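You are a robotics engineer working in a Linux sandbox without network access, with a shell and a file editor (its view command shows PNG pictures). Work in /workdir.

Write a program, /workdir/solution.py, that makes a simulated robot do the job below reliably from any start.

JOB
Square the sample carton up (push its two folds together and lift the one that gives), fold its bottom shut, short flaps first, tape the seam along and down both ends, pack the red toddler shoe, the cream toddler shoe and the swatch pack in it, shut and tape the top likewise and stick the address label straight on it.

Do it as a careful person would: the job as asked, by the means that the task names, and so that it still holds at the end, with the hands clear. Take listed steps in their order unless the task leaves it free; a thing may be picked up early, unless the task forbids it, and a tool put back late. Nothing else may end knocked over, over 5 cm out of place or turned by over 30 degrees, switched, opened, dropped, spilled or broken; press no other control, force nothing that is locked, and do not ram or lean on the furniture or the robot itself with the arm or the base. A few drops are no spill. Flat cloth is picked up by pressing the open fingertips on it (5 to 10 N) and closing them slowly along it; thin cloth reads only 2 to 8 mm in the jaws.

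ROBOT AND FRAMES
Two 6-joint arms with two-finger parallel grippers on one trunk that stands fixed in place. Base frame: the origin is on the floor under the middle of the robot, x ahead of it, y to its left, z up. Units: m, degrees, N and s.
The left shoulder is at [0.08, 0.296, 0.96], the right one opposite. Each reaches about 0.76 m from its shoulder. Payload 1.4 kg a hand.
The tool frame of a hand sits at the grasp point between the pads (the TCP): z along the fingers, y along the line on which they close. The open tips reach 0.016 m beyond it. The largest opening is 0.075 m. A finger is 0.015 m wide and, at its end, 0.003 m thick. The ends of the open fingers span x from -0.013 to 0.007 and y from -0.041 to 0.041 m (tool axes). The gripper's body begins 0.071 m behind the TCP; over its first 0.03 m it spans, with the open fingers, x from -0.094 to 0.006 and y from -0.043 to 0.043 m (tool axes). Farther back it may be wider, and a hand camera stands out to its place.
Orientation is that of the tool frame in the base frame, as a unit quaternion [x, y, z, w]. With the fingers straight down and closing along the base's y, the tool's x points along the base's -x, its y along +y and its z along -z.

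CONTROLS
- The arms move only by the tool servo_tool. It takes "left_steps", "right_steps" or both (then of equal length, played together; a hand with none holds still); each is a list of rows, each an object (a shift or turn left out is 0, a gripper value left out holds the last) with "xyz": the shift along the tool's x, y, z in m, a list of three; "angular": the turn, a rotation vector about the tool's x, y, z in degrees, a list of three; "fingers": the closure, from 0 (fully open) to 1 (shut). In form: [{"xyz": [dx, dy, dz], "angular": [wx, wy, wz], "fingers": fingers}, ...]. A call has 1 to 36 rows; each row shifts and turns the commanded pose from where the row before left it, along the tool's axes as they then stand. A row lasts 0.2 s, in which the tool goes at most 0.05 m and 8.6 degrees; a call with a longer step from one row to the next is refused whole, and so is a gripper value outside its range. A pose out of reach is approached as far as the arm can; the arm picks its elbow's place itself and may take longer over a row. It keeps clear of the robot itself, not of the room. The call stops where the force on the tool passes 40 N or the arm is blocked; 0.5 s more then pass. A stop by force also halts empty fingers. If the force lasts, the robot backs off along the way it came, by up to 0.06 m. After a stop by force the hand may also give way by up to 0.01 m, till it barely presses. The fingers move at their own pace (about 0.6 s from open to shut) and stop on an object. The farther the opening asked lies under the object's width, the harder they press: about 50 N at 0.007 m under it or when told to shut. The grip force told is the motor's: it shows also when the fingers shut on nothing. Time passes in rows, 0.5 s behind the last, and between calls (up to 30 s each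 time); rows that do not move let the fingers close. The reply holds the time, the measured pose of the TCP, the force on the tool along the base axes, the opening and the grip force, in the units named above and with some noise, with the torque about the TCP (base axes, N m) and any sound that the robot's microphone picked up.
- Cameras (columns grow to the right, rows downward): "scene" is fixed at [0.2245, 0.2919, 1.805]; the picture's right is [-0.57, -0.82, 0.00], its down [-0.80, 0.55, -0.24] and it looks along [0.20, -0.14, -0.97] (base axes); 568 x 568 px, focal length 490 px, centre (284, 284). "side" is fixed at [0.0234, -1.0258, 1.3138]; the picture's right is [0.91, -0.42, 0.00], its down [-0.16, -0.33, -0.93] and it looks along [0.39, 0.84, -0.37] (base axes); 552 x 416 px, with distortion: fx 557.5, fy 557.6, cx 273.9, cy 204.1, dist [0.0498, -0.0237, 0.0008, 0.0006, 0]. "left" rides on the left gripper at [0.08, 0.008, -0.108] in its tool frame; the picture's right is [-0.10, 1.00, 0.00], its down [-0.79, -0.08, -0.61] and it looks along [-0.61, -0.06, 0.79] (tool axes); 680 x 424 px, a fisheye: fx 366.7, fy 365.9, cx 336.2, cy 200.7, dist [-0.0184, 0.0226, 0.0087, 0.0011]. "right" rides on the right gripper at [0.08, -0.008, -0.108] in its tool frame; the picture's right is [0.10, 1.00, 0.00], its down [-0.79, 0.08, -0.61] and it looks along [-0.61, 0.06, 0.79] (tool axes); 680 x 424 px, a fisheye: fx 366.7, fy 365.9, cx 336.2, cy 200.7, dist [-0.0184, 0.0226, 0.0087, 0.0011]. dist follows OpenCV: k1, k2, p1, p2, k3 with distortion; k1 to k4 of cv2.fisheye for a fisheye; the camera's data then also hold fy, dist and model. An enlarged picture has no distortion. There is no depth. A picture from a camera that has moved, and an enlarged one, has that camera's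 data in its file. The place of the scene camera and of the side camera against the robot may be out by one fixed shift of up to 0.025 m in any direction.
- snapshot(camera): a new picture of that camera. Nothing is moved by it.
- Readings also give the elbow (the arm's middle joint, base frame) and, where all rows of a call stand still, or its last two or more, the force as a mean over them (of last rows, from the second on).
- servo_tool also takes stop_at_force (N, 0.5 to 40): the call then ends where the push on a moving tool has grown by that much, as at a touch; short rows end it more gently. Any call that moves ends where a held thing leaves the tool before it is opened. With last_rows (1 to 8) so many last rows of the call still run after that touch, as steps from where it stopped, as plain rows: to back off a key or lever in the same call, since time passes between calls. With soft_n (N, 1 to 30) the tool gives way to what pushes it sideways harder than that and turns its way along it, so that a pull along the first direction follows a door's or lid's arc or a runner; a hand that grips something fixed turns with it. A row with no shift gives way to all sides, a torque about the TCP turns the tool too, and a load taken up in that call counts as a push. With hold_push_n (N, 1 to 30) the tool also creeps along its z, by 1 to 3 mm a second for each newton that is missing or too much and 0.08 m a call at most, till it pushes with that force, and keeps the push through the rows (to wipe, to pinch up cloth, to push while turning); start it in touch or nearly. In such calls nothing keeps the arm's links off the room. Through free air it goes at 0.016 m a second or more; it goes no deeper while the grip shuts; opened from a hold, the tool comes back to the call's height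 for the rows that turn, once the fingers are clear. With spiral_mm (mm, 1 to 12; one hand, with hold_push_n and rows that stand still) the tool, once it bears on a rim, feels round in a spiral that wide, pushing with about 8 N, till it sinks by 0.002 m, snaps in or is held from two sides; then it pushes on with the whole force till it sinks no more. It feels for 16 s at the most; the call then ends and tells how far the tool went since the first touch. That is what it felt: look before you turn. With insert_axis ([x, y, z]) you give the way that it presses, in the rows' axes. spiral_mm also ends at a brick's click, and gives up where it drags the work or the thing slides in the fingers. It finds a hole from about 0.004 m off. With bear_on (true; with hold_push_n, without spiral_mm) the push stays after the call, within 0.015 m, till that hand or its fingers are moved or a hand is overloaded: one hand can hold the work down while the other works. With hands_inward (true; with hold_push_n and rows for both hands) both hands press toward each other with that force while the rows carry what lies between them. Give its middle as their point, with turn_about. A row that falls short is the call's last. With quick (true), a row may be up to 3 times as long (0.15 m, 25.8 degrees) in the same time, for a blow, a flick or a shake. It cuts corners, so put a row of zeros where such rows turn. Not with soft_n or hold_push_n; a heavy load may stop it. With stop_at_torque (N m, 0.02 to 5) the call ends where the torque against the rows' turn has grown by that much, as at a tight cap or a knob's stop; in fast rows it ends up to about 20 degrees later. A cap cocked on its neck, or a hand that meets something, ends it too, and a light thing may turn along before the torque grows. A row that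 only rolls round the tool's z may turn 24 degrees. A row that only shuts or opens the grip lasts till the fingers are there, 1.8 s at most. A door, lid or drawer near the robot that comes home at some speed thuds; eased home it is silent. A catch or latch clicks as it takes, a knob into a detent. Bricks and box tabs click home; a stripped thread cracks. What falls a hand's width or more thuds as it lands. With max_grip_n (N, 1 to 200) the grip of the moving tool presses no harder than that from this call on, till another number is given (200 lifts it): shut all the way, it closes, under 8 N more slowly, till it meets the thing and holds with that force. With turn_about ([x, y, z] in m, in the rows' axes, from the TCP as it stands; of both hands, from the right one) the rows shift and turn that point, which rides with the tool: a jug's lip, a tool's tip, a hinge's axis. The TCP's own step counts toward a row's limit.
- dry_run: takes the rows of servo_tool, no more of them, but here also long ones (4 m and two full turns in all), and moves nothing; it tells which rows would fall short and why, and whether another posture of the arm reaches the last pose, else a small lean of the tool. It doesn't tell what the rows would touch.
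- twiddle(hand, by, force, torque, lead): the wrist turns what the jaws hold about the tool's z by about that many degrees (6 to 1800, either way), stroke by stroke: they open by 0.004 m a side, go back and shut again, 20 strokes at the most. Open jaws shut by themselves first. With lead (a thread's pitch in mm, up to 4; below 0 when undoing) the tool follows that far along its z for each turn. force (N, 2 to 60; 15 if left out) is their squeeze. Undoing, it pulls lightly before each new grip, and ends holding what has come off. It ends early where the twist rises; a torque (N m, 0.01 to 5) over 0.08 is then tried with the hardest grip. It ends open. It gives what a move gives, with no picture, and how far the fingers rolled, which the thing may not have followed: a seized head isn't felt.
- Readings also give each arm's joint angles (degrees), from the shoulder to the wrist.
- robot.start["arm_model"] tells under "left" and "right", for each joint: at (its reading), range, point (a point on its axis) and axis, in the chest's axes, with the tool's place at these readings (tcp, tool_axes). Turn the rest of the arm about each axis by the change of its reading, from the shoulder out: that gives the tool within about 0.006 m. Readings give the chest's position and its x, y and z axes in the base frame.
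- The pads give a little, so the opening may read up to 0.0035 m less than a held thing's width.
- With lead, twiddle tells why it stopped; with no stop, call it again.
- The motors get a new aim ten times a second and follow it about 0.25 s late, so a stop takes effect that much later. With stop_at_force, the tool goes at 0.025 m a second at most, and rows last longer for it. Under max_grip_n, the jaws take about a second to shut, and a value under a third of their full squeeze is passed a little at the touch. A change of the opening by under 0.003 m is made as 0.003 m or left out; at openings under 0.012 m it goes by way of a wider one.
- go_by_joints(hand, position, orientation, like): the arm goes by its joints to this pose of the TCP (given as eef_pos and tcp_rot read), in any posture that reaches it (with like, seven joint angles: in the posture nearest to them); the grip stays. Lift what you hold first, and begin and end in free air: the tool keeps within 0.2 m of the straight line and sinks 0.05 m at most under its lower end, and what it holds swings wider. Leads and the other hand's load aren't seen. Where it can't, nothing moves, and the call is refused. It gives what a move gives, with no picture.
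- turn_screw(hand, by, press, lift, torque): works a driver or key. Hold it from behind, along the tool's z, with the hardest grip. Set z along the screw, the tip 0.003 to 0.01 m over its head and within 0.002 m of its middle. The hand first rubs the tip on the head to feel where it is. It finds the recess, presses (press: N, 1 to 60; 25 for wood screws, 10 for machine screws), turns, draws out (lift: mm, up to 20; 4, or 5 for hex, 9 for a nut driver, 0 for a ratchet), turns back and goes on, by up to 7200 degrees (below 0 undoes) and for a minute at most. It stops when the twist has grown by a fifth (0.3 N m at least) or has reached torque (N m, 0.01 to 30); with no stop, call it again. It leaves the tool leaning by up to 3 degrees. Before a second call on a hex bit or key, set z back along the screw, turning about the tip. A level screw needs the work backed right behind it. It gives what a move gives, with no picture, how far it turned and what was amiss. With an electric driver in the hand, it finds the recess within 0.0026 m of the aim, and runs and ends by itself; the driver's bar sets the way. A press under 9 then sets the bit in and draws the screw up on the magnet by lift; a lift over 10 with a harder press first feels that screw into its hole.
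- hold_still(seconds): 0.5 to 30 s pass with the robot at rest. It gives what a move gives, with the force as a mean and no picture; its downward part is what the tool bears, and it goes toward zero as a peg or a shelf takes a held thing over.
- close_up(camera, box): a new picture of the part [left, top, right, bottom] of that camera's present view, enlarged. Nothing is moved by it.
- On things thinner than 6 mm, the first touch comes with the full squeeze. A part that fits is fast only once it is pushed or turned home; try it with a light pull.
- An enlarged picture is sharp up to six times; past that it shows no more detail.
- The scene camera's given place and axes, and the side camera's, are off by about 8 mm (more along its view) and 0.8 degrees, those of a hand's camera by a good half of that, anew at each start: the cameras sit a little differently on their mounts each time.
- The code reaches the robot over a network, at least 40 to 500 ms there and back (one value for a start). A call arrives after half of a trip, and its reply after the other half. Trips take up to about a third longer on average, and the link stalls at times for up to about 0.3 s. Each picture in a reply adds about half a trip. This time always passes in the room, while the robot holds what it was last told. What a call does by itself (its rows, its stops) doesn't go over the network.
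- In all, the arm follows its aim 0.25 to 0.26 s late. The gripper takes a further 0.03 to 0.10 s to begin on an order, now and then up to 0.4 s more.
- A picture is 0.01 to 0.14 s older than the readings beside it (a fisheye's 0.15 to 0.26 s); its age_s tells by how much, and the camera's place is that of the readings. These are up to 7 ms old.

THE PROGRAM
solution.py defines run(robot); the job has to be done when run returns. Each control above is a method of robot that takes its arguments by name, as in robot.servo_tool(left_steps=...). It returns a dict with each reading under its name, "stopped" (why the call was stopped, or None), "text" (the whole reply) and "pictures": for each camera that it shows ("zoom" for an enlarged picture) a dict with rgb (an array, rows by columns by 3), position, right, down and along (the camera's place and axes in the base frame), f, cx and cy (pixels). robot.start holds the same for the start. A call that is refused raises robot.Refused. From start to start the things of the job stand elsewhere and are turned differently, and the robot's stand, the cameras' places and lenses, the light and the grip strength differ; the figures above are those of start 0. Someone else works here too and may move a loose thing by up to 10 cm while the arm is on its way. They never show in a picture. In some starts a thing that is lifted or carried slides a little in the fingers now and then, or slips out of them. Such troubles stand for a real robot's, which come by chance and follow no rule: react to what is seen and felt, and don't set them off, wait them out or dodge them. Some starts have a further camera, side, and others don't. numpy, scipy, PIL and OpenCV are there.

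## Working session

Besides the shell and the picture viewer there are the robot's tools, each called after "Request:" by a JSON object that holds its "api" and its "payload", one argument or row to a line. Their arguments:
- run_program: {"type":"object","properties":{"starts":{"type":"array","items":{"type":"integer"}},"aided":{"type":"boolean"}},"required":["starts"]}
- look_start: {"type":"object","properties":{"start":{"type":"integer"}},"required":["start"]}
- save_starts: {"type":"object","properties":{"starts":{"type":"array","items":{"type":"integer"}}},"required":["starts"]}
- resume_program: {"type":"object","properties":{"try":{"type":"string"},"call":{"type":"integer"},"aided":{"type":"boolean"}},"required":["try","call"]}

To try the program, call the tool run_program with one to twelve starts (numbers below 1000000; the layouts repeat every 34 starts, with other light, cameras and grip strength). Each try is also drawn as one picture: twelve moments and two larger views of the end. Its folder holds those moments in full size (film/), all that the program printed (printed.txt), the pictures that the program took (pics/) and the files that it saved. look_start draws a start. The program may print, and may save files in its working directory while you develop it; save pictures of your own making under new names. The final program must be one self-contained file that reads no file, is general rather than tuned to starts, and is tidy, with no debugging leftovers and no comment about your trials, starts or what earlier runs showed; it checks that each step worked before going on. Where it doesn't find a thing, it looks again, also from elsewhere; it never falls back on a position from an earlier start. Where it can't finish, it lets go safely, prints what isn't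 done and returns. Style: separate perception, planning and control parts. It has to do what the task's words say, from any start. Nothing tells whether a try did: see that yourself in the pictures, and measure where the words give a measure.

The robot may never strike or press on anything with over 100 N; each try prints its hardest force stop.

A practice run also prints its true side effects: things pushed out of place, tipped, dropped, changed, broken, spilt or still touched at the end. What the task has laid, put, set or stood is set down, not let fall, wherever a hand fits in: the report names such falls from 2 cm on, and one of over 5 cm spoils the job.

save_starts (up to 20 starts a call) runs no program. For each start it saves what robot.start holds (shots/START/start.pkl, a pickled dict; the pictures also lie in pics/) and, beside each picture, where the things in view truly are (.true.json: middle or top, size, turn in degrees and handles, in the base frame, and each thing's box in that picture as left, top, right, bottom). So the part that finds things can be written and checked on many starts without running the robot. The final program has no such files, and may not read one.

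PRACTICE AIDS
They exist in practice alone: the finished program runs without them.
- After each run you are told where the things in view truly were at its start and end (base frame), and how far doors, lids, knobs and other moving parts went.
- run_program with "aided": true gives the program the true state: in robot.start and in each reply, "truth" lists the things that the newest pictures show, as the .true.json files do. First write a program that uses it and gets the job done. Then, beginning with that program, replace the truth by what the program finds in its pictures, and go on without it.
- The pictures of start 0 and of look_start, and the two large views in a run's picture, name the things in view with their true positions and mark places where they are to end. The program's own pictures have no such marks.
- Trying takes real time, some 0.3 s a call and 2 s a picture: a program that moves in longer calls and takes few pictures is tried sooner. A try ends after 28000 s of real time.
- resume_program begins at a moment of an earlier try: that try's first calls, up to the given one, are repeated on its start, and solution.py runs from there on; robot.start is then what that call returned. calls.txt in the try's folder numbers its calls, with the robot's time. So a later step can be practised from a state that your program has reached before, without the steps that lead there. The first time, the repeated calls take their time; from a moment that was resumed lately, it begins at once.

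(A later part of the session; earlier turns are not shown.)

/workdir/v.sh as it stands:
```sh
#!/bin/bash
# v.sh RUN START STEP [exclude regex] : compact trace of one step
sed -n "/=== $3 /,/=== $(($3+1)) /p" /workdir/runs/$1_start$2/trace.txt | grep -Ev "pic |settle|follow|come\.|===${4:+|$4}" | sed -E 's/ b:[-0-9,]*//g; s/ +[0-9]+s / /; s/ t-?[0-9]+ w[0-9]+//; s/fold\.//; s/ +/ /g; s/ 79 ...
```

```bash
cd /workdir && cat an/fake.py | cut -c1-260 | sed -n 1,60p
```

```text
"""dry check of the job with an ideal robot and ideal sight"""
from pl import *
import pl as PL
m=src('a','b','c','d','e'); from scipy.spatial.transform import Rotation as Rot
def one(n):
    flat,bench=layout(n); cv=lambda o:getattr(m,type(o).__name__)(o.centre,o.heading); out=[]
    class Fake:
        class Refused(Exception): pass
        def __init__(s): s.start=pickle.load(open(f'/workdir/shots/{n}/start.pkl','rb')); s.r=dict(s.start,text='heard rip',stopped=None); s.calls=0
        def servo_tool(s,**kw):
            for h in SIDE:
                p=np.array(s.r[h+'_eef_pos']); R=Rot.from_quat(s.r[h+'_tcp_rot'])
                for row in kw.get(h+'_steps',[]):
                    p=p+R.apply(row.get('xyz',[0,0,0])); R=R*Rot.from_rotvec(np.radians(row.get('angular',[0,0,0])))
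                    if 'fingers' in row: s.r[h+'_grip_width']=(1-row['fingers'])*.075 or {25:.04,200:.02}.get(kw.get('max_grip_n'),0)
                s.r[h+'_eef_pos']=p; s.r[h+'_tcp_rot']=R.as_quat(); s.r[h+'_joint angles']=np.insert(inverse(h,p,R.as_matrix())[0],2,0)
            s.calls+=1; s.r['time']+=.8+.2*len(kw.get('left_steps') or kw['right_steps']); return dict(s.r)
        def hold_still(s,seconds): s.r['time']+=seconds; return dict(s.r)
    r=Fake(); m.JOINT_FRICTION=m.JOINT_FRICTION*0; m.JOINT_STIFFNESS=m.JOINT_STIFFNESS*0+1e3; j=m.Job(r)
    def sc(e,*a): j.carton=e
    j.see_carton=sc; j.see_thing=lambda n,*a:j.bench.things[n]; j.look=lambda *a:None; m.find_label_over_carton=lambda l,e:e; j.hand_view=lambda h:None; m.is_background=lambda v:False; m.taped=lambda *a:[True]*12; j.holds=lambda *a:True
    fr=M.find_route; hd=m.Job.handle
    def h2(s):
        if s.strain>1.1: out.append('[handle %.1f]'%s.strain)
        if 'squeeze' in s.phases and s.result.lying==j.carton.lying:
            w=np.r_[(s.result.centre-j.carton.centre)[:2],s.result.heading-j.carton.heading]; g=np.min([j.bench.room_for(j.carton.moved(*w*k)) for k in np.linspace(0,1,9)],0)
            if g[0]<-.02 or g[1]<-.003: out.append('[room %d %d]'%tuple(g*1000))
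        hd(j,s)
    j.handle=h2
    def r2(p):
        s=m.Job.ready(j,p)
        if s.strain>1: out.append('[strain %.1f]'%s.strain)
        return s
    j.ready=r2
    def fr2(*a):
        w=fr(*a)
        if w[1]>.003: out.append('[route %s %d]'%(a[0][0],w[1]*1000))
        z=forward(a[0],w[0])[0][:,2]
        if len(a[4]) and z.max()>max(z[0],z[-1])+.07: out.append('[high %s %.2f]'%(j.held.name[:3],z.max()))
        return w
    m.find_route=fr2
    j.stand_aside(swing=70)
    for a in m.SIGHTS: j.come(m.plan_sight(cv(flat),j.bench,*a).phases['come'])
    j.stand_aside(swing=95); j.carton=cv(flat); j.bench=m.Bench(bench.edge,{k:cv(v) for k,v in bench.things.items()}); t0=time.time()
    for i,(name,step) in list(enumerate(j.steps()))[1:]:
        out.append('%d:'%i)
        try: step()
        except m.Trouble as e: out.append('TROUBLE %s'%e); break
    out=[o for o,p in zip(out,out[1:]+[':']) if not(o[-1]==p[-1]==':')]
    return '%d cpu %d calls %d t %d '%(n,time.time()-t0,r.calls,r.r['time'])+' '.join(out)
pmap(one,[int(a) for a in sys.argv[1:]] or range(34))
```

```bash
cd /workdir && sed -i 's/m.is_background=lambda v:False;/m.is_background=lambda v:False; m.find_carton=lambda *a,**k:None;/' an/fake.py && cd an && time python3 fake.py 0 15 6 25 2>&1 | tail -8 | cut -c1-300
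```

```text
0 cpu 36 calls 347 t 1233 5: [room -24 20] [room -24 25]
15 cpu 56 calls 363 t 1279 15: [strain 1.4]
6 cpu 51 calls 362 t 1276 
25 cpu 39 calls 364 t 1285 9: [room -47 35] [room -47 35] [room -34 35]
real	1m37.467s
user	2m57.817s
sys	0m1.707s
```

Request:
{"api": "run_program", "payload": {
  "starts": [68,69,70,74,75,76,83,93],
  "aided": true
}}

```text
start 68: the program ran to its end; ended at 1495 s after 558 calls; force stops 0; side effects: none; picture: runs/056_start68/film.png
truly, at the start (base frame, m): toddler shoe middle [0.398, 0.37, 0.762], turned 8.0 degrees; sample carton inside top [0.455, 0.069, 0.828], turned -84.0 degrees; toddler shoe middle [0.404, 0.509, 0.763], turned 98.0 degrees; swatch pack middle [0.49, 0.474, 0.752], turned -108.0 degrees; address label middle [0.504, -0.318, 0.815], turned -84.0 degrees; sample carton front bottom flap middle [0.406, 0.064, 0.742], turned to 0.0 degrees (shut 90.0, open 0.0); sample carton back bottom flap middle [0.423, -0.105, 0.752], turned to 0.0 degrees (shut 90.0, open 0.0); sample carton left bottom flap middle [0.406, 0.099, 0.749], turned to 0.0 degrees (shut 90.0, open 0.0); sample carton right bottom flap middle [0.43, -0.14, 0.745], turned to -0.0 degrees (shut 90.0, open 0.0); sample carton back wall middle [0.516, -0.096, 0.752], turned to 178.0 degrees (shut 90.0, open 0.0); sample carton left wall middle [0.495, 0.108, 0.749], turned to 2.0 degrees (shut 90.0, open 0.0); sample carton front top flap middle [0.592, 0.083, 0.742], turned to 0.0 degrees (shut 90.0, open 0.0); sample carton back top flap middle [0.61, -0.086, 0.752], turned to 0.0 degrees (shut 90.0, open 0.0); sample carton left top flap middle [0.585, 0.117, 0.749], turned to 0.0 degrees (shut 90.0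, open 0.0); sample carton right top flap middle [0.609, -0.122, 0.745], turned to -0.0 degrees (shut 90.0, open 0.0); red tape gun middle [0.494, 0.263, 0.769], turned 16.0 degrees
truly, at the end (base frame, m): sample carton middle [0.404, -0.006, 0.792], turned 73.0 degrees; toddler shoe middle [0.464, 0.021, 0.768], turned 71.0 degrees; sample carton inside top [0.487, -0.031, 0.748], turned 73.0 degrees; toddler shoe middle [0.521, -0.011, 0.768], turned -114.0 degrees; swatch pack middle [0.468, -0.108, 0.76], turned 74.0 degrees; address label middle [0.449, -0.024, 0.845], turned -17.0 degrees; cream jar middle [0.448, -0.721, 0.763], turned -84.0 degrees
truly, parts that move: sample carton front bottom flap turns from 90 (shut) to 0 (open) degrees: 0 at the start, 0 to 90.6 on the way, 90 at the end; sample carton back bottom flap turns from 90 (shut) to 0 (open) degrees: 0 at the start, -5.2 to 90.6 on the way, 90 at the end; sample carton left bottom flap turns from 90 (shut) to 0 (open) degrees: 0 at the start, 0 to 157 on the way, 89.7 at the end; sample carton right bottom flap turns from 90 (shut) to 0 (open) degrees: -0 at the start, -0 to 159.1 on the way, 89.7 at the end; sample carton back wall turns from 90 (shut) to 0 (open) degrees: 178 at the start, 45 to 178 on the way, 90.8 at the end; sample carton left wall turns from 90 (shut) to 0 (open) degrees: 2 at the start, 2 to 135 on the way, 89.2 at the end; sample carton front top flap turns from 90 (shut) to 0 (open) degrees: 0 at the start, -0.9 to 90.3 on the way, 89.9 at the end; sample carton back top flap turns from 90 (shut) to 0 (open) degrees: 0 at the start, -1.1 to 90.3 on the way, 90.2 at the end
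done 1494.1

start 69: the program ran to its end; ended at 888 s after 287 calls; force stops 0; side effects: none; picture: runs/056_start69/film.png
truly, at the start (base frame, m): toddler shoe middle [0.366, 0.262, 0.762], turned -2.0 degrees; sample carton inside top [0.425, -0.1, 0.828], turned -112.0 degrees; toddler shoe middle [0.345, 0.365, 0.763], turned 159.0 degrees; swatch pack middle [0.546, 0.306, 0.752], turned -155.0 degrees; address label middle [0.267, -0.503, 0.815], turned -83.0 degrees; label feeder middle [0.293, -0.5, 0.777], turned -83.0 degrees; sample carton right wall middle [0.39, -0.307, 0.745], turned to 2.0 degrees (shut 90.0, open 0.0); red tape gun middle [0.432, 0.11, 0.769], turned 4.0 degrees; sample carton right top flap middle [0.473, -0.34, 0.745], turned to -0.0 degrees (shut 90.0, open 0.0); sample carton left bottom flap middle [0.396, -0.05, 0.749], turned to 0.0 degrees (shut 90.0, open 0.0); sample carton right bottom flap middle [0.306, -0.273, 0.745], turned to -0.0 degrees (shut 90.0, open 0.0); sample carton front bottom flap middle [0.379, -0.082, 0.742], turned to 0.0 degrees (shut 90.0, open 0.0); sample carton back wall middle [0.403, -0.274, 0.752], turned to 178.0 degrees (shut 90.0, open 0.0); sample carton back top flap middle [0.49, -0.309, 0.752], turned to 0.0 degrees (shut 90.0, open 0.0); sample carton back bottom flap middle [0.316, -0.239, 0.752], turned to 0.0 degrees (shut 90.0, open 0.0); sample carton left wall middle [0.479, -0.084, 0.749], turned to 2.0 degrees (shut 90.0, open 0.0)
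truly, at the end (base frame, m): sample carton middle [0.294, -0.114, 0.876], turned -97.0 degrees; toddler shoe middle [0.366, 0.262, 0.762], turned -2.0 degrees; sample carton inside top [0.38, -0.124, 0.921], turned -97.0 degrees; toddler shoe middle [0.345, 0.365, 0.763], turned 159.0 degrees; swatch pack middle [0.546, 0.306, 0.752], turned -155.0 degrees; address label middle [0.267, -0.503, 0.815], turned -83.0 degrees; sample carton right bottom flap middle [0.369, -0.202, 0.916], turned to 100.2 degrees (shut 90.0, open 0.0); sample carton left wall middle [0.395, -0.002, 0.876], turned to 90.7 degrees (shut 90.0, open 0.0); sample carton left top flap middle [0.395, -0.002, 0.787], turned to -0.0 degrees (shut 90.0, open 0.0); sample carton right wall middle [0.365, -0.244, 0.876], turned to 90.7 degrees (shut 90.0, open 0.0); sample carton front bottom flap middle [0.337, -0.119, 0.927], turned to 90.7 degrees (shut 90.0, open 0.0); sample carton back bottom flap middle [0.423, -0.128, 0.927], turned to 90.7 degrees (shut 90.0, open 0.0); red tape gun middle [0.434, 0.1, 0.769], turned 2.0 degrees; sample carton left bottom flap middle [0.391, -0.045, 0.916], turned to 99.7 degrees (shut 90.0, open 0.0); sample carton back wall middle [0.466, -0.133, 0.876], turned to 89.3 degrees (shut 90.0, open 0.0); sample carton right top flap middle [0.365, -0.244, 0.787], turned to -0.0 degrees (shut 90.0, open 0.0)
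truly, parts that move: sample carton right wall turns from 90 (shut) to 0 (open) degrees: 2 at the start, 2 to 135 on the way, 90.7 at the end; sample carton right top flap turns from 90 (shut) to 0 (open) degrees: -0 at the start, -0 to -0 on the way, -0 at the end; sample carton left bottom flap turns from 90 (shut) to 0 (open) degrees: 0 at the start, 0 to 162.8 on the way, 99.7 at the end; sample carton right bottom flap turns from 90 (shut) to 0 (open) degrees: -0 at the start, -0 to 160.1 on the way, 100.2 at the end; sample carton front bottom flap turns from 90 (shut) to 0 (open) degrees: 0 at the start, 0 to 90.7 on the way, 90.7 at the end; sample carton back wall turns from 90 (shut) to 0 (open) degrees: 178 at the start, 45 to 178 on the way, 89.3 at the end; sample carton back top flap turns from 90 (shut) to 0 (open) degrees: 0 at the start, 0 to 5.9 on the way, 4 at the end; sample carton back bottom flap turns from 90 (shut) to 0 (open) degrees: 0 at the start, -6 to 90.7 on the way, 90.7 at the end
Trying again: the tape does not cover the seam.
Trying again: the tape does not cover the seam.
Trying again: the tape does not cover the seam.
FAILED 5 tape the bottom Trouble('the tape does not cover the seam')

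start 70: the program ran to its end; ended at 819 s after 287 calls; force stops 0; side effects: parcel back bottom is still touched; parcel front bottom is still touched; parcel gun is still touched; picture: runs/056_start70/film.png
truly, at the start (base frame, m): sample carton middle [0.451, -0.072, 0.742], turned -89.0 degrees; toddler shoe middle [0.448, 0.265, 0.762], turned -1.0 degrees; sample carton inside top [0.406, -0.073, 0.828], turned -89.0 degrees; toddler shoe middle [0.413, 0.405, 0.763], turned 123.0 degrees; swatch pack middle [0.65, 0.284, 0.752], turned -148.0 degrees; address label middle [0.405, -0.438, 0.815], turned -103.0 degrees; sample carton front bottom flap middle [0.357, -0.073, 0.742], turned to 0.0 degrees (shut 90.0, open 0.0); sample carton left bottom flap middle [0.361, -0.038, 0.749], turned to 0.0 degrees (shut 90.0, open 0.0); red tape gun middle [0.511, 0.14, 0.769], turned 8.0 degrees; sample carton back bottom flap middle [0.359, -0.243, 0.752], turned to 0.0 degrees (shut 90.0, open 0.0); sample carton left wall middle [0.451, -0.037, 0.749], turned to 2.0 degrees (shut 90.0, open 0.0); sample carton right bottom flap middle [0.363, -0.278, 0.745], turned to -0.0 degrees (shut 90.0, open 0.0); sample carton back wall middle [0.452, -0.242, 0.752], turned to 178.0 degrees (shut 90.0, open 0.0); sample carton left top flap middle [0.54, -0.037, 0.749], turned to 0.0 degrees (shut 90.0, open 0.0); sample carton front top flap middle [0.545, -0.072, 0.742], turned to 0.0 degrees (shut 90.0, open 0.0); sample carton back top flap middle [0.546, -0.242, 0.752], turned to 0.0 degrees (shut 90.0, open 0.0)
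truly, at the end (base frame, m): sample carton middle [0.32, -0.093, 0.876], turned -96.0 degrees; toddler shoe middle [0.448, 0.265, 0.762], turned -1.0 degrees; sample carton inside top [0.406, -0.102, 0.921], turned -96.0 degrees; toddler shoe middle [0.413, 0.405, 0.763], turned 123.0 degrees; swatch pack middle [0.65, 0.284, 0.752], turned -148.0 degrees; address label middle [0.405, -0.438, 0.815], turned -103.0 degrees; sample carton right bottom flap middle [0.398, -0.18, 0.915], turned to 101.3 degrees (shut 90.0, open 0.0); sample carton right wall middle [0.394, -0.222, 0.876], turned to 90.8 degrees (shut 90.0, open 0.0); red tape gun middle [0.439, 0.116, 1.03], turned -100.0 degrees; sample carton front bottom flap middle [0.363, -0.097, 0.927], turned to 90.8 degrees (shut 90.0, open 0.0); sample carton back bottom flap middle [0.45, -0.104, 0.927], turned to 90.6 degrees (shut 90.0, open 0.0); sample carton back wall middle [0.493, -0.108, 0.876], turned to 89.2 degrees (shut 90.0, open 0.0); sample carton right top flap middle [0.394, -0.222, 0.787], turned to -0.0 degrees (shut 90.0, open 0.0); sample carton left bottom flap middle [0.415, -0.022, 0.918], turned to 96.8 degrees (shut 90.0, open 0.0); sample carton left wall middle [0.419, 0.021, 0.876], turned to 90.8 degrees (shut 90.0, open 0.0); sample carton front top flap middle [0.319, -0.093, 0.783], turned to -1.4 degrees (shut 90.0, open 0.0)
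truly, parts that move: sample carton front bottom flap turns from 90 (shut) to 0 (open) degrees: 0 at the start, 0 to 90.8 on the way, 90.8 at the end; sample carton left bottom flap turns from 90 (shut) to 0 (open) degrees: 0 at the start, 0 to 154.4 on the way, 96.8 at the end; sample carton back bottom flap turns from 90 (shut) to 0 (open) degrees: 0 at the start, -6.4 to 90.6 on the way, 90.6 at the end; sample carton left wall turns from 90 (shut) to 0 (open) degrees: 2 at the start, 2 to 135 on the way, 90.8 at the end; sample carton right bottom flap turns from 90 (shut) to 0 (open) degrees: -0 at the start, -0 to 165.8 on the way, 101.3 at the end; sample carton back wall turns from 90 (shut) to 0 (open) degrees: 178 at the start, 45 to 178 on the way, 89.2 at the end; sample carton left top flap turns from 90 (shut) to 0 (open) degrees: 0 at the start, 0 to 0 on the way, -0 at the end; sample carton front top flap turns from 90 (shut) to 0 (open) degrees: 0 at the start, -3.9 to 4.1 on the way, -1.4 at the end
Trying again: the tape does not cover the seam.
Trying again: the tape does not cover the seam.
Trying again: the tape does not cover the seam.
FAILED 5 tape the bottom Trouble('the roller has left the carton')

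start 74: the program ran to its end; ended at 432 s after 158 calls; force stops 1, the hardest at 40 N; side effects: none; picture: runs/056_start74/film.png
truly, at the start (base frame, m): toddler shoe middle [0.427, 0.28, 0.762], turned -4.0 degrees; sample carton inside top [0.286, -0.027, 0.828], turned -90.0 degrees; toddler shoe middle [0.474, 0.439, 0.763], turned 127.0 degrees; swatch pack middle [0.309, 0.474, 0.752], turned -150.0 degrees; address label middle [0.423, -0.44, 0.815], turned -57.0 degrees; sample carton front bottom flap middle [0.237, -0.027, 0.742], turned to 0.0 degrees (shut 90.0, open 0.0); sample carton left bottom flap middle [0.241, 0.008, 0.749], turned to 0.0 degrees (shut 90.0, open 0.0); red tape gun middle [0.409, 0.151, 0.769], turned 9.0 degrees; sample carton left wall middle [0.331, 0.009, 0.749], turned to 2.0 degrees (shut 90.0, open 0.0); sample carton back bottom flap middle [0.237, -0.197, 0.752], turned to 0.0 degrees (shut 90.0, open 0.0); sample carton back wall middle [0.331, -0.196, 0.752], turned to 178.0 degrees (shut 90.0, open 0.0); sample carton right bottom flap middle [0.241, -0.232, 0.745], turned to -0.0 degrees (shut 90.0, open 0.0); sample carton left top flap middle [0.42, 0.009, 0.749], turned to 0.0 degrees (shut 90.0, open 0.0); sample carton front top flap middle [0.424, -0.026, 0.742], turned to 0.0 degrees (shut 90.0, open 0.0); sample carton right wall middle [0.331, -0.232, 0.745], turned to 2.0 degrees (shut 90.0, open 0.0); sample carton back top flap middle [0.425, -0.196, 0.752], turned to 0.0 degrees (shut 90.0, open 0.0)
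truly, at the end (base frame, m): sample carton middle [0.323, -0.108, 0.863], turned 15.0 degrees; toddler shoe middle [0.427, 0.28, 0.762], turned -4.0 degrees; sample carton inside top [0.418, -0.128, 0.867], turned 15.0 degrees; toddler shoe middle [0.474, 0.439, 0.763], turned 127.0 degrees; swatch pack middle [0.309, 0.474, 0.752], turned -150.0 degrees; address label middle [0.423, -0.44, 0.815], turned -57.0 degrees; cream jar middle [0.289, -0.812, 0.763], turned -88.0 degrees
truly, parts that move: sample carton front bottom flap turns from 90 (shut) to 0 (open) degrees: 0 at the start, -1.5 to 90.5 on the way, 47.1 at the end; sample carton left bottom flap turns from 90 (shut) to 0 (open) degrees: 0 at the start, 0 to 161.9 on the way, 96.3 at the end; sample carton left wall turns from 90 (shut) to 0 (open) degrees: 2 at the start, 2 to 132 on the way, 87.7 at the end; sample carton back bottom flap turns from 90 (shut) to 0 (open) degrees: 0 at the start, -16.1 to 91.1 on the way, 53.2 at the end; sample carton back wall turns from 90 (shut) to 0 (open) degrees: 178 at the start, 48 to 178 on the way, 92.3 at the end; sample carton right bottom flap turns from 90 (shut) to 0 (open) degrees: -0 at the start, -0 to 154.5 on the way, 92.7 at the end; sample carton left top flap turns from 90 (shut) to 0 (open) degrees: 0 at the start, -0.1 to 0.2 on the way, 0.2 at the end; sample carton front top flap turns from 90 (shut) to 0 (open) degrees: 0 at the start, -0.1 to 2.2 on the way, 0 at the end
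Trying again: stopped in row 17 (right hand): the force on the tool passed its limit at 40 N (the readings are from after the stop); the commanded pose is now the measured one.
Trying again: what the fingers held has left them.
Trying again: the carton is not as it should be.
Trying again: the carton is not as it should be.
FAILED 5 tape the bottom Trouble('the carton is not as it should be')

start 75: the program ran to its end; ended at 1281 s after 488 calls; force stops 0; side effects: parcel back is still touched; parcel back top is still touched; picture: runs/056_start75/film.png
truly, at the start (base frame, m): toddler shoe middle [0.395, 0.512, 0.762], turned -162.0 degrees; sample carton inside top [0.405, 0.054, 0.828], turned -84.0 degrees; toddler shoe middle [0.423, 0.388, 0.763], turned -142.0 degrees; swatch pack middle [0.622, 0.432, 0.752], turned -39.0 degrees; address label middle [0.586, -0.396, 0.815], turned -77.0 degrees; sample carton front bottom flap middle [0.356, 0.049, 0.742], turned to 0.0 degrees (shut 90.0, open 0.0); sample carton left bottom flap middle [0.356, 0.084, 0.749], turned to 0.0 degrees (shut 90.0, open 0.0); sample carton back bottom flap middle [0.373, -0.12, 0.752], turned to 0.0 degrees (shut 90.0, open 0.0); sample carton right bottom flap middle [0.38, -0.155, 0.745], turned to -0.0 degrees (shut 90.0, open 0.0); sample carton left wall middle [0.446, 0.093, 0.749], turned to 2.0 degrees (shut 90.0, open 0.0); sample carton back wall middle [0.466, -0.111, 0.752], turned to 178.0 degrees (shut 90.0, open 0.0); sample carton right wall middle [0.47, -0.146, 0.745], turned to 2.0 degrees (shut 90.0, open 0.0); sample carton left top flap middle [0.535, 0.102, 0.749], turned to 0.0 degrees (shut 90.0, open 0.0); sample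 carton front top flap middle [0.543, 0.068, 0.742], turned to 0.0 degrees (shut 90.0, open 0.0); sample carton back top flap middle [0.559, -0.101, 0.752], turned to 0.0 degrees (shut 90.0, open 0.0); sample carton right top flap middle [0.559, -0.137, 0.745], turned to -0.0 degrees (shut 90.0, open 0.0)
truly, at the end (base frame, m): sample carton middle [0.636, -0.114, 0.792], turned -106.0 degrees; toddler shoe middle [0.575, -0.127, 0.768], turned 73.0 degrees; sample carton inside top [0.553, -0.091, 0.748], turned -106.0 degrees; toddler shoe middle [0.514, -0.11, 0.768], turned 84.0 degrees; swatch pack middle [0.571, -0.019, 0.76], turned 78.0 degrees; address label middle [0.586, -0.396, 0.815], turned -77.0 degrees; sample carton back top flap middle [0.49, -0.077, 0.88], turned to 31.7 degrees (shut 90.0, open 0.0); sample carton front top flap middle [0.603, -0.105, 0.869], turned to 53.0 degrees (shut 90.0, open 0.0); sample carton back wall middle [0.468, -0.071, 0.792], turned to 91.6 degrees (shut 90.0, open 0.0); sample carton right top flap middle [0.53, -0.168, 0.841], turned to 87.7 degrees (shut 90.0, open 0.0); sample carton left top flap middle [0.575, -0.017, 0.84], turned to 88.6 degrees (shut 90.0, open 0.0); sample carton back bottom flap middle [0.51, -0.083, 0.742], turned to 90.1 degrees (shut 90.0, open 0.0); sample carton right wall middle [0.519, -0.21, 0.792], turned to 88.4 degrees (shut 90.0, open 0.0); sample carton front bottom flap middle [0.595, -0.102, 0.742], turned to 90.1 degrees (shut 90.0, open 0.0); sample carton right bottom flap middle [0.53, -0.168, 0.745], turned to 89.8 degrees (shut 90.0, open 0.0); sample carton left wall middle [0.585, 0.025, 0.792], turned to 88.4 degrees (shut 90.0, open 0.0)
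truly, parts that move: sample carton front bottom flap turns from 90 (shut) to 0 (open) degrees: 0 at the start, 0 to 90.5 on the way, 90.1 at the end; sample carton left bottom flap turns from 90 (shut) to 0 (open) degrees: 0 at the start, 0 to 156.2 on the way, 89.8 at the end; sample carton back bottom flap turns from 90 (shut) to 0 (open) degrees: 0 at the start, -5.5 to 90.5 on the way, 90.1 at the end; sample carton right bottom flap turns from 90 (shut) to 0 (open) degrees: -0 at the start, -0 to 160.9 on the way, 89.8 at the end; sample carton left wall turns from 90 (shut) to 0 (open) degrees: 2 at the start, 2 to 135 on the way, 88.4 at the end; sample carton back wall turns from 90 (shut) to 0 (open) degrees: 178 at the start, 45 to 178 on the way, 91.6 at the end; sample carton right wall turns from 90 (shut) to 0 (open) degrees: 2 at the start, 2 to 135 on the way, 88.4 at the end; sample carton left top flap turns from 90 (shut) to 0 (open) degrees: 0 at the start, -0.9 to 113.6 on the way, 88.6 at the end
Trying again: a hand does not get to its place.
Trying again: a flap does not go down.
Trying again: a flap does not go down.
Trying again: a flap does not go down.
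FAILED 13 fold the long top flaps Trouble('a flap does not go down')

start 76: the program ran to its end; ended at 1669 s after 648 calls; force stops 0; side effects: none; picture: runs/056_start76/film.png
truly, at the start (base frame, m): toddler shoe middle [0.318, 0.349, 0.762], turned 1.0 degrees; sample carton inside top [0.34, 0.043, 0.828], turned -91.0 degrees; toddler shoe middle [0.535, 0.468, 0.763], turned -95.0 degrees; swatch pack middle [0.447, 0.458, 0.752], turned -164.0 degrees; address label middle [0.345, -0.347, 0.815], turned -91.0 degrees; label feeder middle [0.371, -0.347, 0.777], turned -91.0 degrees; sample carton right bottom flap middle [0.292, -0.161, 0.745], turned to -0.0 degrees (shut 90.0, open 0.0); sample carton right wall middle [0.382, -0.162, 0.745], turned to 2.0 degrees (shut 90.0, open 0.0); sample carton back bottom flap middle [0.289, -0.126, 0.752], turned to 0.0 degrees (shut 90.0, open 0.0); sample carton back wall middle [0.383, -0.127, 0.752], turned to 178.0 degrees (shut 90.0, open 0.0); sample carton right top flap middle [0.472, -0.163, 0.745], turned to -0.0 degrees (shut 90.0, open 0.0); sample carton back top flap middle [0.476, -0.128, 0.752], turned to 0.0 degrees (shut 90.0, open 0.0); cream jar middle [0.244, -0.741, 0.763], turned -91.0 degrees; buffing brush middle [0.321, -0.777, 0.761], turned -87.0 degrees
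truly, at the end (base frame, m): sample carton middle [0.325, -0.075, 0.792], turned 59.0 degrees; toddler shoe middle [0.391, -0.063, 0.768], turned 58.0 degrees; sample carton inside top [0.399, -0.119, 0.748], turned 59.0 degrees; toddler shoe middle [0.449, -0.099, 0.768], turned -116.0 degrees; swatch pack middle [0.36, -0.186, 0.76], turned 63.0 degrees; address label middle [0.358, -0.106, 0.846], turned -27.0 degrees; cream jar middle [0.244, -0.741, 0.763], turned -91.0 degrees; label feeder middle [0.372, -0.347, 0.777], turned -90.0 degrees; buffing brush middle [0.321, -0.777, 0.761], turned -87.0 degrees; cream jar middle [0.243, -0.821, 0.763], turned -91.0 degrees; sample carton left wall middle [0.339, -0.222, 0.792], turned to 88.3 degrees (shut 90.0, open 0.0); sample carton left top flap middle [0.36, -0.184, 0.839], turned to 89.9 degrees (shut 90.0, open 0.0)
truly, parts that move: sample carton right bottom flap turns from 90 (shut) to 0 (open) degrees: -0 at the start, -0 to 158.9 on the way, 89.7 at the end; sample carton right wall turns from 90 (shut) to 0 (open) degrees: 2 at the start, 2 to 135 on the way, 88.3 at the end; sample carton back bottom flap turns from 90 (shut) to 0 (open) degrees: 0 at the start, -5.2 to 90.5 on the way, 90 at the end; sample carton back wall turns from 90 (shut) to 0 (open) degrees: 178 at the start, 45 to 178 on the way, 91.7 at the end; sample carton right top flap turns from 90 (shut) to 0 (open) degrees: -0 at the start, -0 to 111 on the way, 89.9 at the end; sample carton back top flap turns from 90 (shut) to 0 (open) degrees: 0 at the start, -2.5 to 90.3 on the way, 90.2 at the end; sample carton left bottom flap turns from 90 (shut) to 0 (open) degrees: 0 at the start, 0 to 164.2 on the way, 89.7 at the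 end; sample carton front bottom flap turns from 90 (shut) to 0 (open) degrees: 0 at the start, -0.3 to 90.6 on the way, 90 at the end
Trying again: the tape does not cover the seam.
Trying again: the tape does not run down the end.
done 1668.3

start 83: the program ran to its end; ended at 238 s after 91 calls; force stops 0; side effects: parcel cream shoe on the floor; parcel left is still touched; parcel back bottom is still touched; picture: runs/056_start83/film.png
truly, at the start (base frame, m): sample carton middle [0.367, -0.029, 0.742], turned -79.0 degrees; toddler shoe middle [0.651, 0.368, 0.762], turned 7.0 degrees; sample carton inside top [0.323, -0.037, 0.828], turned -79.0 degrees; toddler shoe middle [0.297, 0.407, 0.763], turned 74.0 degrees; swatch pack middle [0.397, 0.338, 0.752], turned 37.0 degrees; address label middle [0.434, -0.396, 0.815], turned -118.0 degrees; sample carton left bottom flap middle [0.272, -0.011, 0.749], turned to 0.0 degrees (shut 90.0, open 0.0); sample carton front bottom flap middle [0.275, -0.046, 0.742], turned to 0.0 degrees (shut 90.0, open 0.0); sample carton left wall middle [0.36, 0.005, 0.749], turned to 2.0 degrees (shut 90.0, open 0.0); red tape gun middle [0.445, 0.153, 0.769], turned 7.0 degrees; sample carton back bottom flap middle [0.306, -0.213, 0.752], turned to 0.0 degrees (shut 90.0, open 0.0); sample carton back wall middle [0.399, -0.196, 0.752], turned to 178.0 degrees (shut 90.0, open 0.0); sample carton left top flap middle [0.449, 0.022, 0.749], turned to 0.0 degrees (shut 90.0, open 0.0); sample carton right bottom flap middle [0.317, -0.247, 0.745], turned to -0.0 degrees (shut 90.0, open 0.0); sample carton front top flap middle [0.459, -0.012, 0.742], turned to 0.0 degrees (shut 90.0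, open 0.0); sample carton back top flap middle [0.491, -0.179, 0.752], turned to 0.0 degrees (shut 90.0, open 0.0)
truly, at the end (base frame, m): sample carton middle [0.239, 0.516, 0.878], turned 45.0 degrees; toddler shoe middle [0.651, 0.368, 0.762], turned 7.0 degrees; sample carton inside top [0.178, 0.578, 0.923], turned 45.0 degrees; toddler shoe middle [-0.043, 0.382, 0.021], turned 68.0 degrees; swatch pack middle [0.398, 0.325, 0.752], turned 25.0 degrees; address label middle [0.434, -0.396, 0.815], turned -118.0 degrees; sample carton back bottom flap middle [0.079, 0.572, 0.974], turned to 3.8 degrees (shut 90.0, open 0.0); sample carton left bottom flap middle [0.072, 0.459, 0.971], turned to -0.2 degrees (shut 90.0, open 0.0); sample carton back wall middle [0.075, 0.573, 0.88], turned to 63.4 degrees (shut 90.0, open 0.0); sample carton left wall middle [0.071, 0.459, 0.881], turned to 116.6 degrees (shut 90.0, open 0.0); sample carton front bottom flap middle [0.24, 0.517, 0.972], turned to 0.1 degrees (shut 90.0, open 0.0); sample carton right bottom flap middle [0.244, 0.631, 0.967], turned to 0.0 degrees (shut 90.0, open 0.0); sample carton back top flap middle [0.074, 0.572, 0.787], turned to 0.3 degrees (shut 90.0, open 0.0); sample carton right wall middle [0.243, 0.631, 0.877], turned to 116.6 degrees (shut 90.0, open 0.0); sample carton left top flap middle [0.07, 0.459, 0.791], turned to 1.3 degrees (shut 90.0, open 0.0); sample carton front top flap middle [0.237, 0.516, 0.784], turned to 0.3 degrees (shut 90.0, open 0.0)
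truly, parts that move: sample carton left bottom flap turns from 90 (shut) to 0 (open) degrees: 0 at the start, -0.2 to 0 on the way, -0.2 at the end; sample carton front bottom flap turns from 90 (shut) to 0 (open) degrees: 0 at the start, 0 to 0.1 on the way, 0.1 at the end; sample carton left wall turns from 90 (shut) to 0 (open) degrees: 2 at the start, 2 to 135 on the way, 116.6 at the end; sample carton back bottom flap turns from 90 (shut) to 0 (open) degrees: 0 at the start, -16.3 to 5.7 on the way, 3.8 at the end; sample carton back wall turns from 90 (shut) to 0 (open) degrees: 178 at the start, 45 to 178 on the way, 63.4 at the end; sample carton left top flap turns from 90 (shut) to 0 (open) degrees: 0 at the start, 0 to 1.8 on the way, 1.3 at the end; sample carton right bottom flap turns from 90 (shut) to 0 (open) degrees: -0 at the start, -0 to -0 on the way, 0 at the end; sample carton front top flap turns from 90 (shut) to 0 (open) degrees: 0 at the start, -1.6 to 4.7 on the way, 0.3 at the end
Trying again: the carton is not as it should be.
FAILED 2 stand it bottom up Trouble('the carton is not as it should be')

start 93: the program ran to its end; ended at 1453 s after 544 calls; force stops 0; side effects: none; picture: runs/056_start93/film.png
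truly, at the start (base frame, m): sample carton middle [0.463, -0.128, 0.742], turned -79.0 degrees; toddler shoe middle [0.397, 0.223, 0.762], turned 5.0 degrees; sample carton inside top [0.419, -0.136, 0.828], turned -79.0 degrees; toddler shoe middle [0.372, 0.372, 0.763], turned 76.0 degrees; swatch pack middle [0.566, 0.239, 0.752], turned -36.0 degrees; address label middle [0.495, -0.483, 0.815], turned -76.0 degrees; sample carton left bottom flap middle [0.368, -0.111, 0.749], turned to 0.0 degrees (shut 90.0, open 0.0); sample carton front bottom flap middle [0.371, -0.146, 0.742], turned to 0.0 degrees (shut 90.0, open 0.0); sample carton back bottom flap middle [0.403, -0.313, 0.752], turned to 0.0 degrees (shut 90.0, open 0.0); sample carton left wall middle [0.457, -0.094, 0.749], turned to 2.0 degrees (shut 90.0, open 0.0); sample carton right bottom flap middle [0.414, -0.346, 0.745], turned to -0.0 degrees (shut 90.0, open 0.0); sample carton back wall middle [0.495, -0.295, 0.752], turned to 178.0 degrees (shut 90.0, open 0.0); sample carton left top flap middle [0.545, -0.077, 0.749], turned to 0.0 degrees (shut 90.0, open 0.0); sample carton front top flap middle [0.555, -0.11, 0.742], turned to 0.0 degrees (shut 90.0, open 0.0); sample carton back top flap middle [0.587, -0.277, 0.752], turned to 0.0 degrees (shut 90.0, open 0.0); red tape gun middle [0.504, 0.09, 0.769], turned -7.0 degrees
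truly, at the end (base frame, m): sample carton middle [0.334, -0.111, 0.792], turned 64.0 degrees; toddler shoe middle [0.403, -0.097, 0.768], turned 57.0 degrees; sample carton inside top [0.412, -0.15, 0.748], turned 64.0 degrees; toddler shoe middle [0.461, -0.135, 0.768], turned -114.0 degrees; swatch pack middle [0.38, -0.211, 0.76], turned -115.0 degrees; address label middle [0.376, -0.136, 0.845], turned -27.0 degrees; sample carton left wall middle [0.358, -0.259, 0.792], turned to 90.1 degrees (shut 90.0, open 0.0); sample carton left top flap middle [0.377, -0.22, 0.839], turned to 89.9 degrees (shut 90.0, open 0.0); label feeder middle [0.52, -0.477, 0.777], turned -76.0 degrees
truly, parts that move: sample carton left bottom flap turns from 90 (shut) to 0 (open) degrees: 0 at the start, 0 to 159.9 on the way, 89.7 at the end; sample carton front bottom flap turns from 90 (shut) to 0 (open) degrees: 0 at the start, 0 to 90.8 on the way, 90 at the end; sample carton back bottom flap turns from 90 (shut) to 0 (open) degrees: 0 at the start, -5.2 to 90.8 on the way, 90 at the end; sample carton left wall turns from 90 (shut) to 0 (open) degrees: 2 at the start, 2 to 135 on the way, 90.1 at the end; sample carton right bottom flap turns from 90 (shut) to 0 (open) degrees: -0 at the start, -0 to 161.8 on the way, 89.7 at the end; sample carton back wall turns from 90 (shut) to 0 (open) degrees: 178 at the start, 45 to 178 on the way, 89.9 at the end; sample carton left top flap turns from 90 (shut) to 0 (open) degrees: 0 at the start, -2.2 to 114.7 on the way, 89.9 at the end; sample carton front top flap turns from 90 (shut) to 0 (open) degrees: 0 at the start, -0.6 to 90.3 on the way, 90 at the end
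Trying again: a hand does not get to its place.
done 1452.2
```

```bash
cd /workdir; W=120 ./v.sh 056 69 5 | head -48
```

```text
 SEE gun [441 106] 3.7 err [9 -4] -0.3 
 PLAN strain 0.08
106 T.HOLD r[0 1 0]f15 c[375 -124 876] h-97 t:-,0,0,1 
111 grasp.GRASP l[-1 -1 -2] t:0,0,-,- 
112 grip left 0.000 -> 0.0218 ('red tape gun', True, 'in tool', '[-43 18 17]', 'at', '[433 108 769]', 6.0, 0)
114 lift.T.LIFT l[-5 -1 -3] H[-42 17 17] 
117 roll.L.PRESS l[0 -3 8]f10 t:-,0,0,- H[-52 20 11] rip
118 roll.L.SEAM l[7 0 8]f10 H[-55 21 10] rip rip
119 roll.L.END l[8 2 8]f10 t:-,0,0,1 H[-55 22 10] rip rip
120 roll.L.END l[-2 -1 -4] H[-54 18 11] 
121 roll.L.END l[-2 3 -12]f7 r[0 0 0]f17 H[-52 15 12] rip
122 roll.L.END l[-1 4 -12]f7 H[-52 16 11] rip
123 roll.L.END l[-1 4 -11]f7 H[-52 16 11] 
124 roll.L.END l[0 4 -11]f7 H[-52 17 11] rip
125 roll.L.END l[3 4 -5]f7 t:-,0,0,- H[-51 16 11] 
126 L.END.EASE l[-3 0 -12] r[-1 2 0]f15 t:-,0,0,1 H[-56 18 11] 
127 L.END.CUT l[-1 -1 -4] H[-56 20 11] snap
128 L.END.GO l[-2 -1 -8] H[-55 18 12] 
133 put_back l[-1 -2 -2] t:0,0,-,- H[-44 18 17] 
134 grip left 0.055 -> 0.0547 ('red tape gun', True, 'in tool', '[-49 15 11]', 'at', '[433 108 769]', 4.0, 0)
135 release l[5 1 7] 
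136 T.RELEASE r[1 0 0] 
 SEE carton 0.2s [383 -126] -98.4 err [8 -1] -0.8 shear 1 
!! Trying again: the tape does not cover the seam.
138 draw_back.let_go.tape l[2 -3 3] r[1 -1 0] c[375 -125 876] h-97 t:0,-,0,- 
 SEE carton 0.1s [383 -125] -98.3 err [8 -1] -0.8 shear 1 
 PLAN strain 0.05
144 WORK l[-5 -7 0]f6 r[9 6 0]f6 c[382 -125 876] h-97 t:-,0,-4,5 
146 WORK.EASE l[-3 -2 -1] r[0 1 -1] c[376 -125 876] h-97 t:0,-,0,1 
147 WORK.GO l[-4 -2 -2] r[0 0 -3] 
 SEE carton 1.3s NONE 
 SEE carton 0.1s [384 -125] -98.4 err [8 -1] -0.8 shear 1 
 SEE gun [442 104] 3.3 err [9 -4] -0.7 
 PLAN strain 0.05
155 T.HOLD r[4 7 0]f15 c[380 -125 876] h-97 t:-,0,-2,4 
158 grasp.GRASP l[1 0 -1] t:0,0,-,- 
159 grip left 0.000 -> 0.0218 ('red tape gun', True, 'in tool', '[-45 19 17]', 'at', '[434 106 769]', 5.0, 0)
161 lift.T.LIFT l[-3 1 -2] H[-42 20 18] 
165 roll.L.PRESS l[2 -2 8]f10 t:-,0,-2,- H[-53 20 11] rip
166 roll.L.SEAM l[9 0 8]f10 H[-56 20 10] rip rip
167 roll.L.END l[9 2 8]f10 t:-,0,-2,4 H[-56 22 10] rip rip
168 roll.L.END l[-2 -1 -3] H[-55 17 10] 
169 roll.L.END l[-1 3 -11]f8 r[4 5 0]f17 H[-53 16 11] rip
170 roll.L.END l[-1 4 -11]f8 H[-52 16 10] rip
171 roll.L.END l[0 3 -10]f8 H[-52 17 11] 
172 roll.L.END l[0 3 -10]f8 H[-52 17 11] rip
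173 roll.L.END l[2 3 -7]f8 t:-,0,-2,- H[-52 16 10] 
174 L.END.EASE l[-4 1 -12] r[4 7 0]f15 t:-,0,-2,4 H[-54 17 10] 
```

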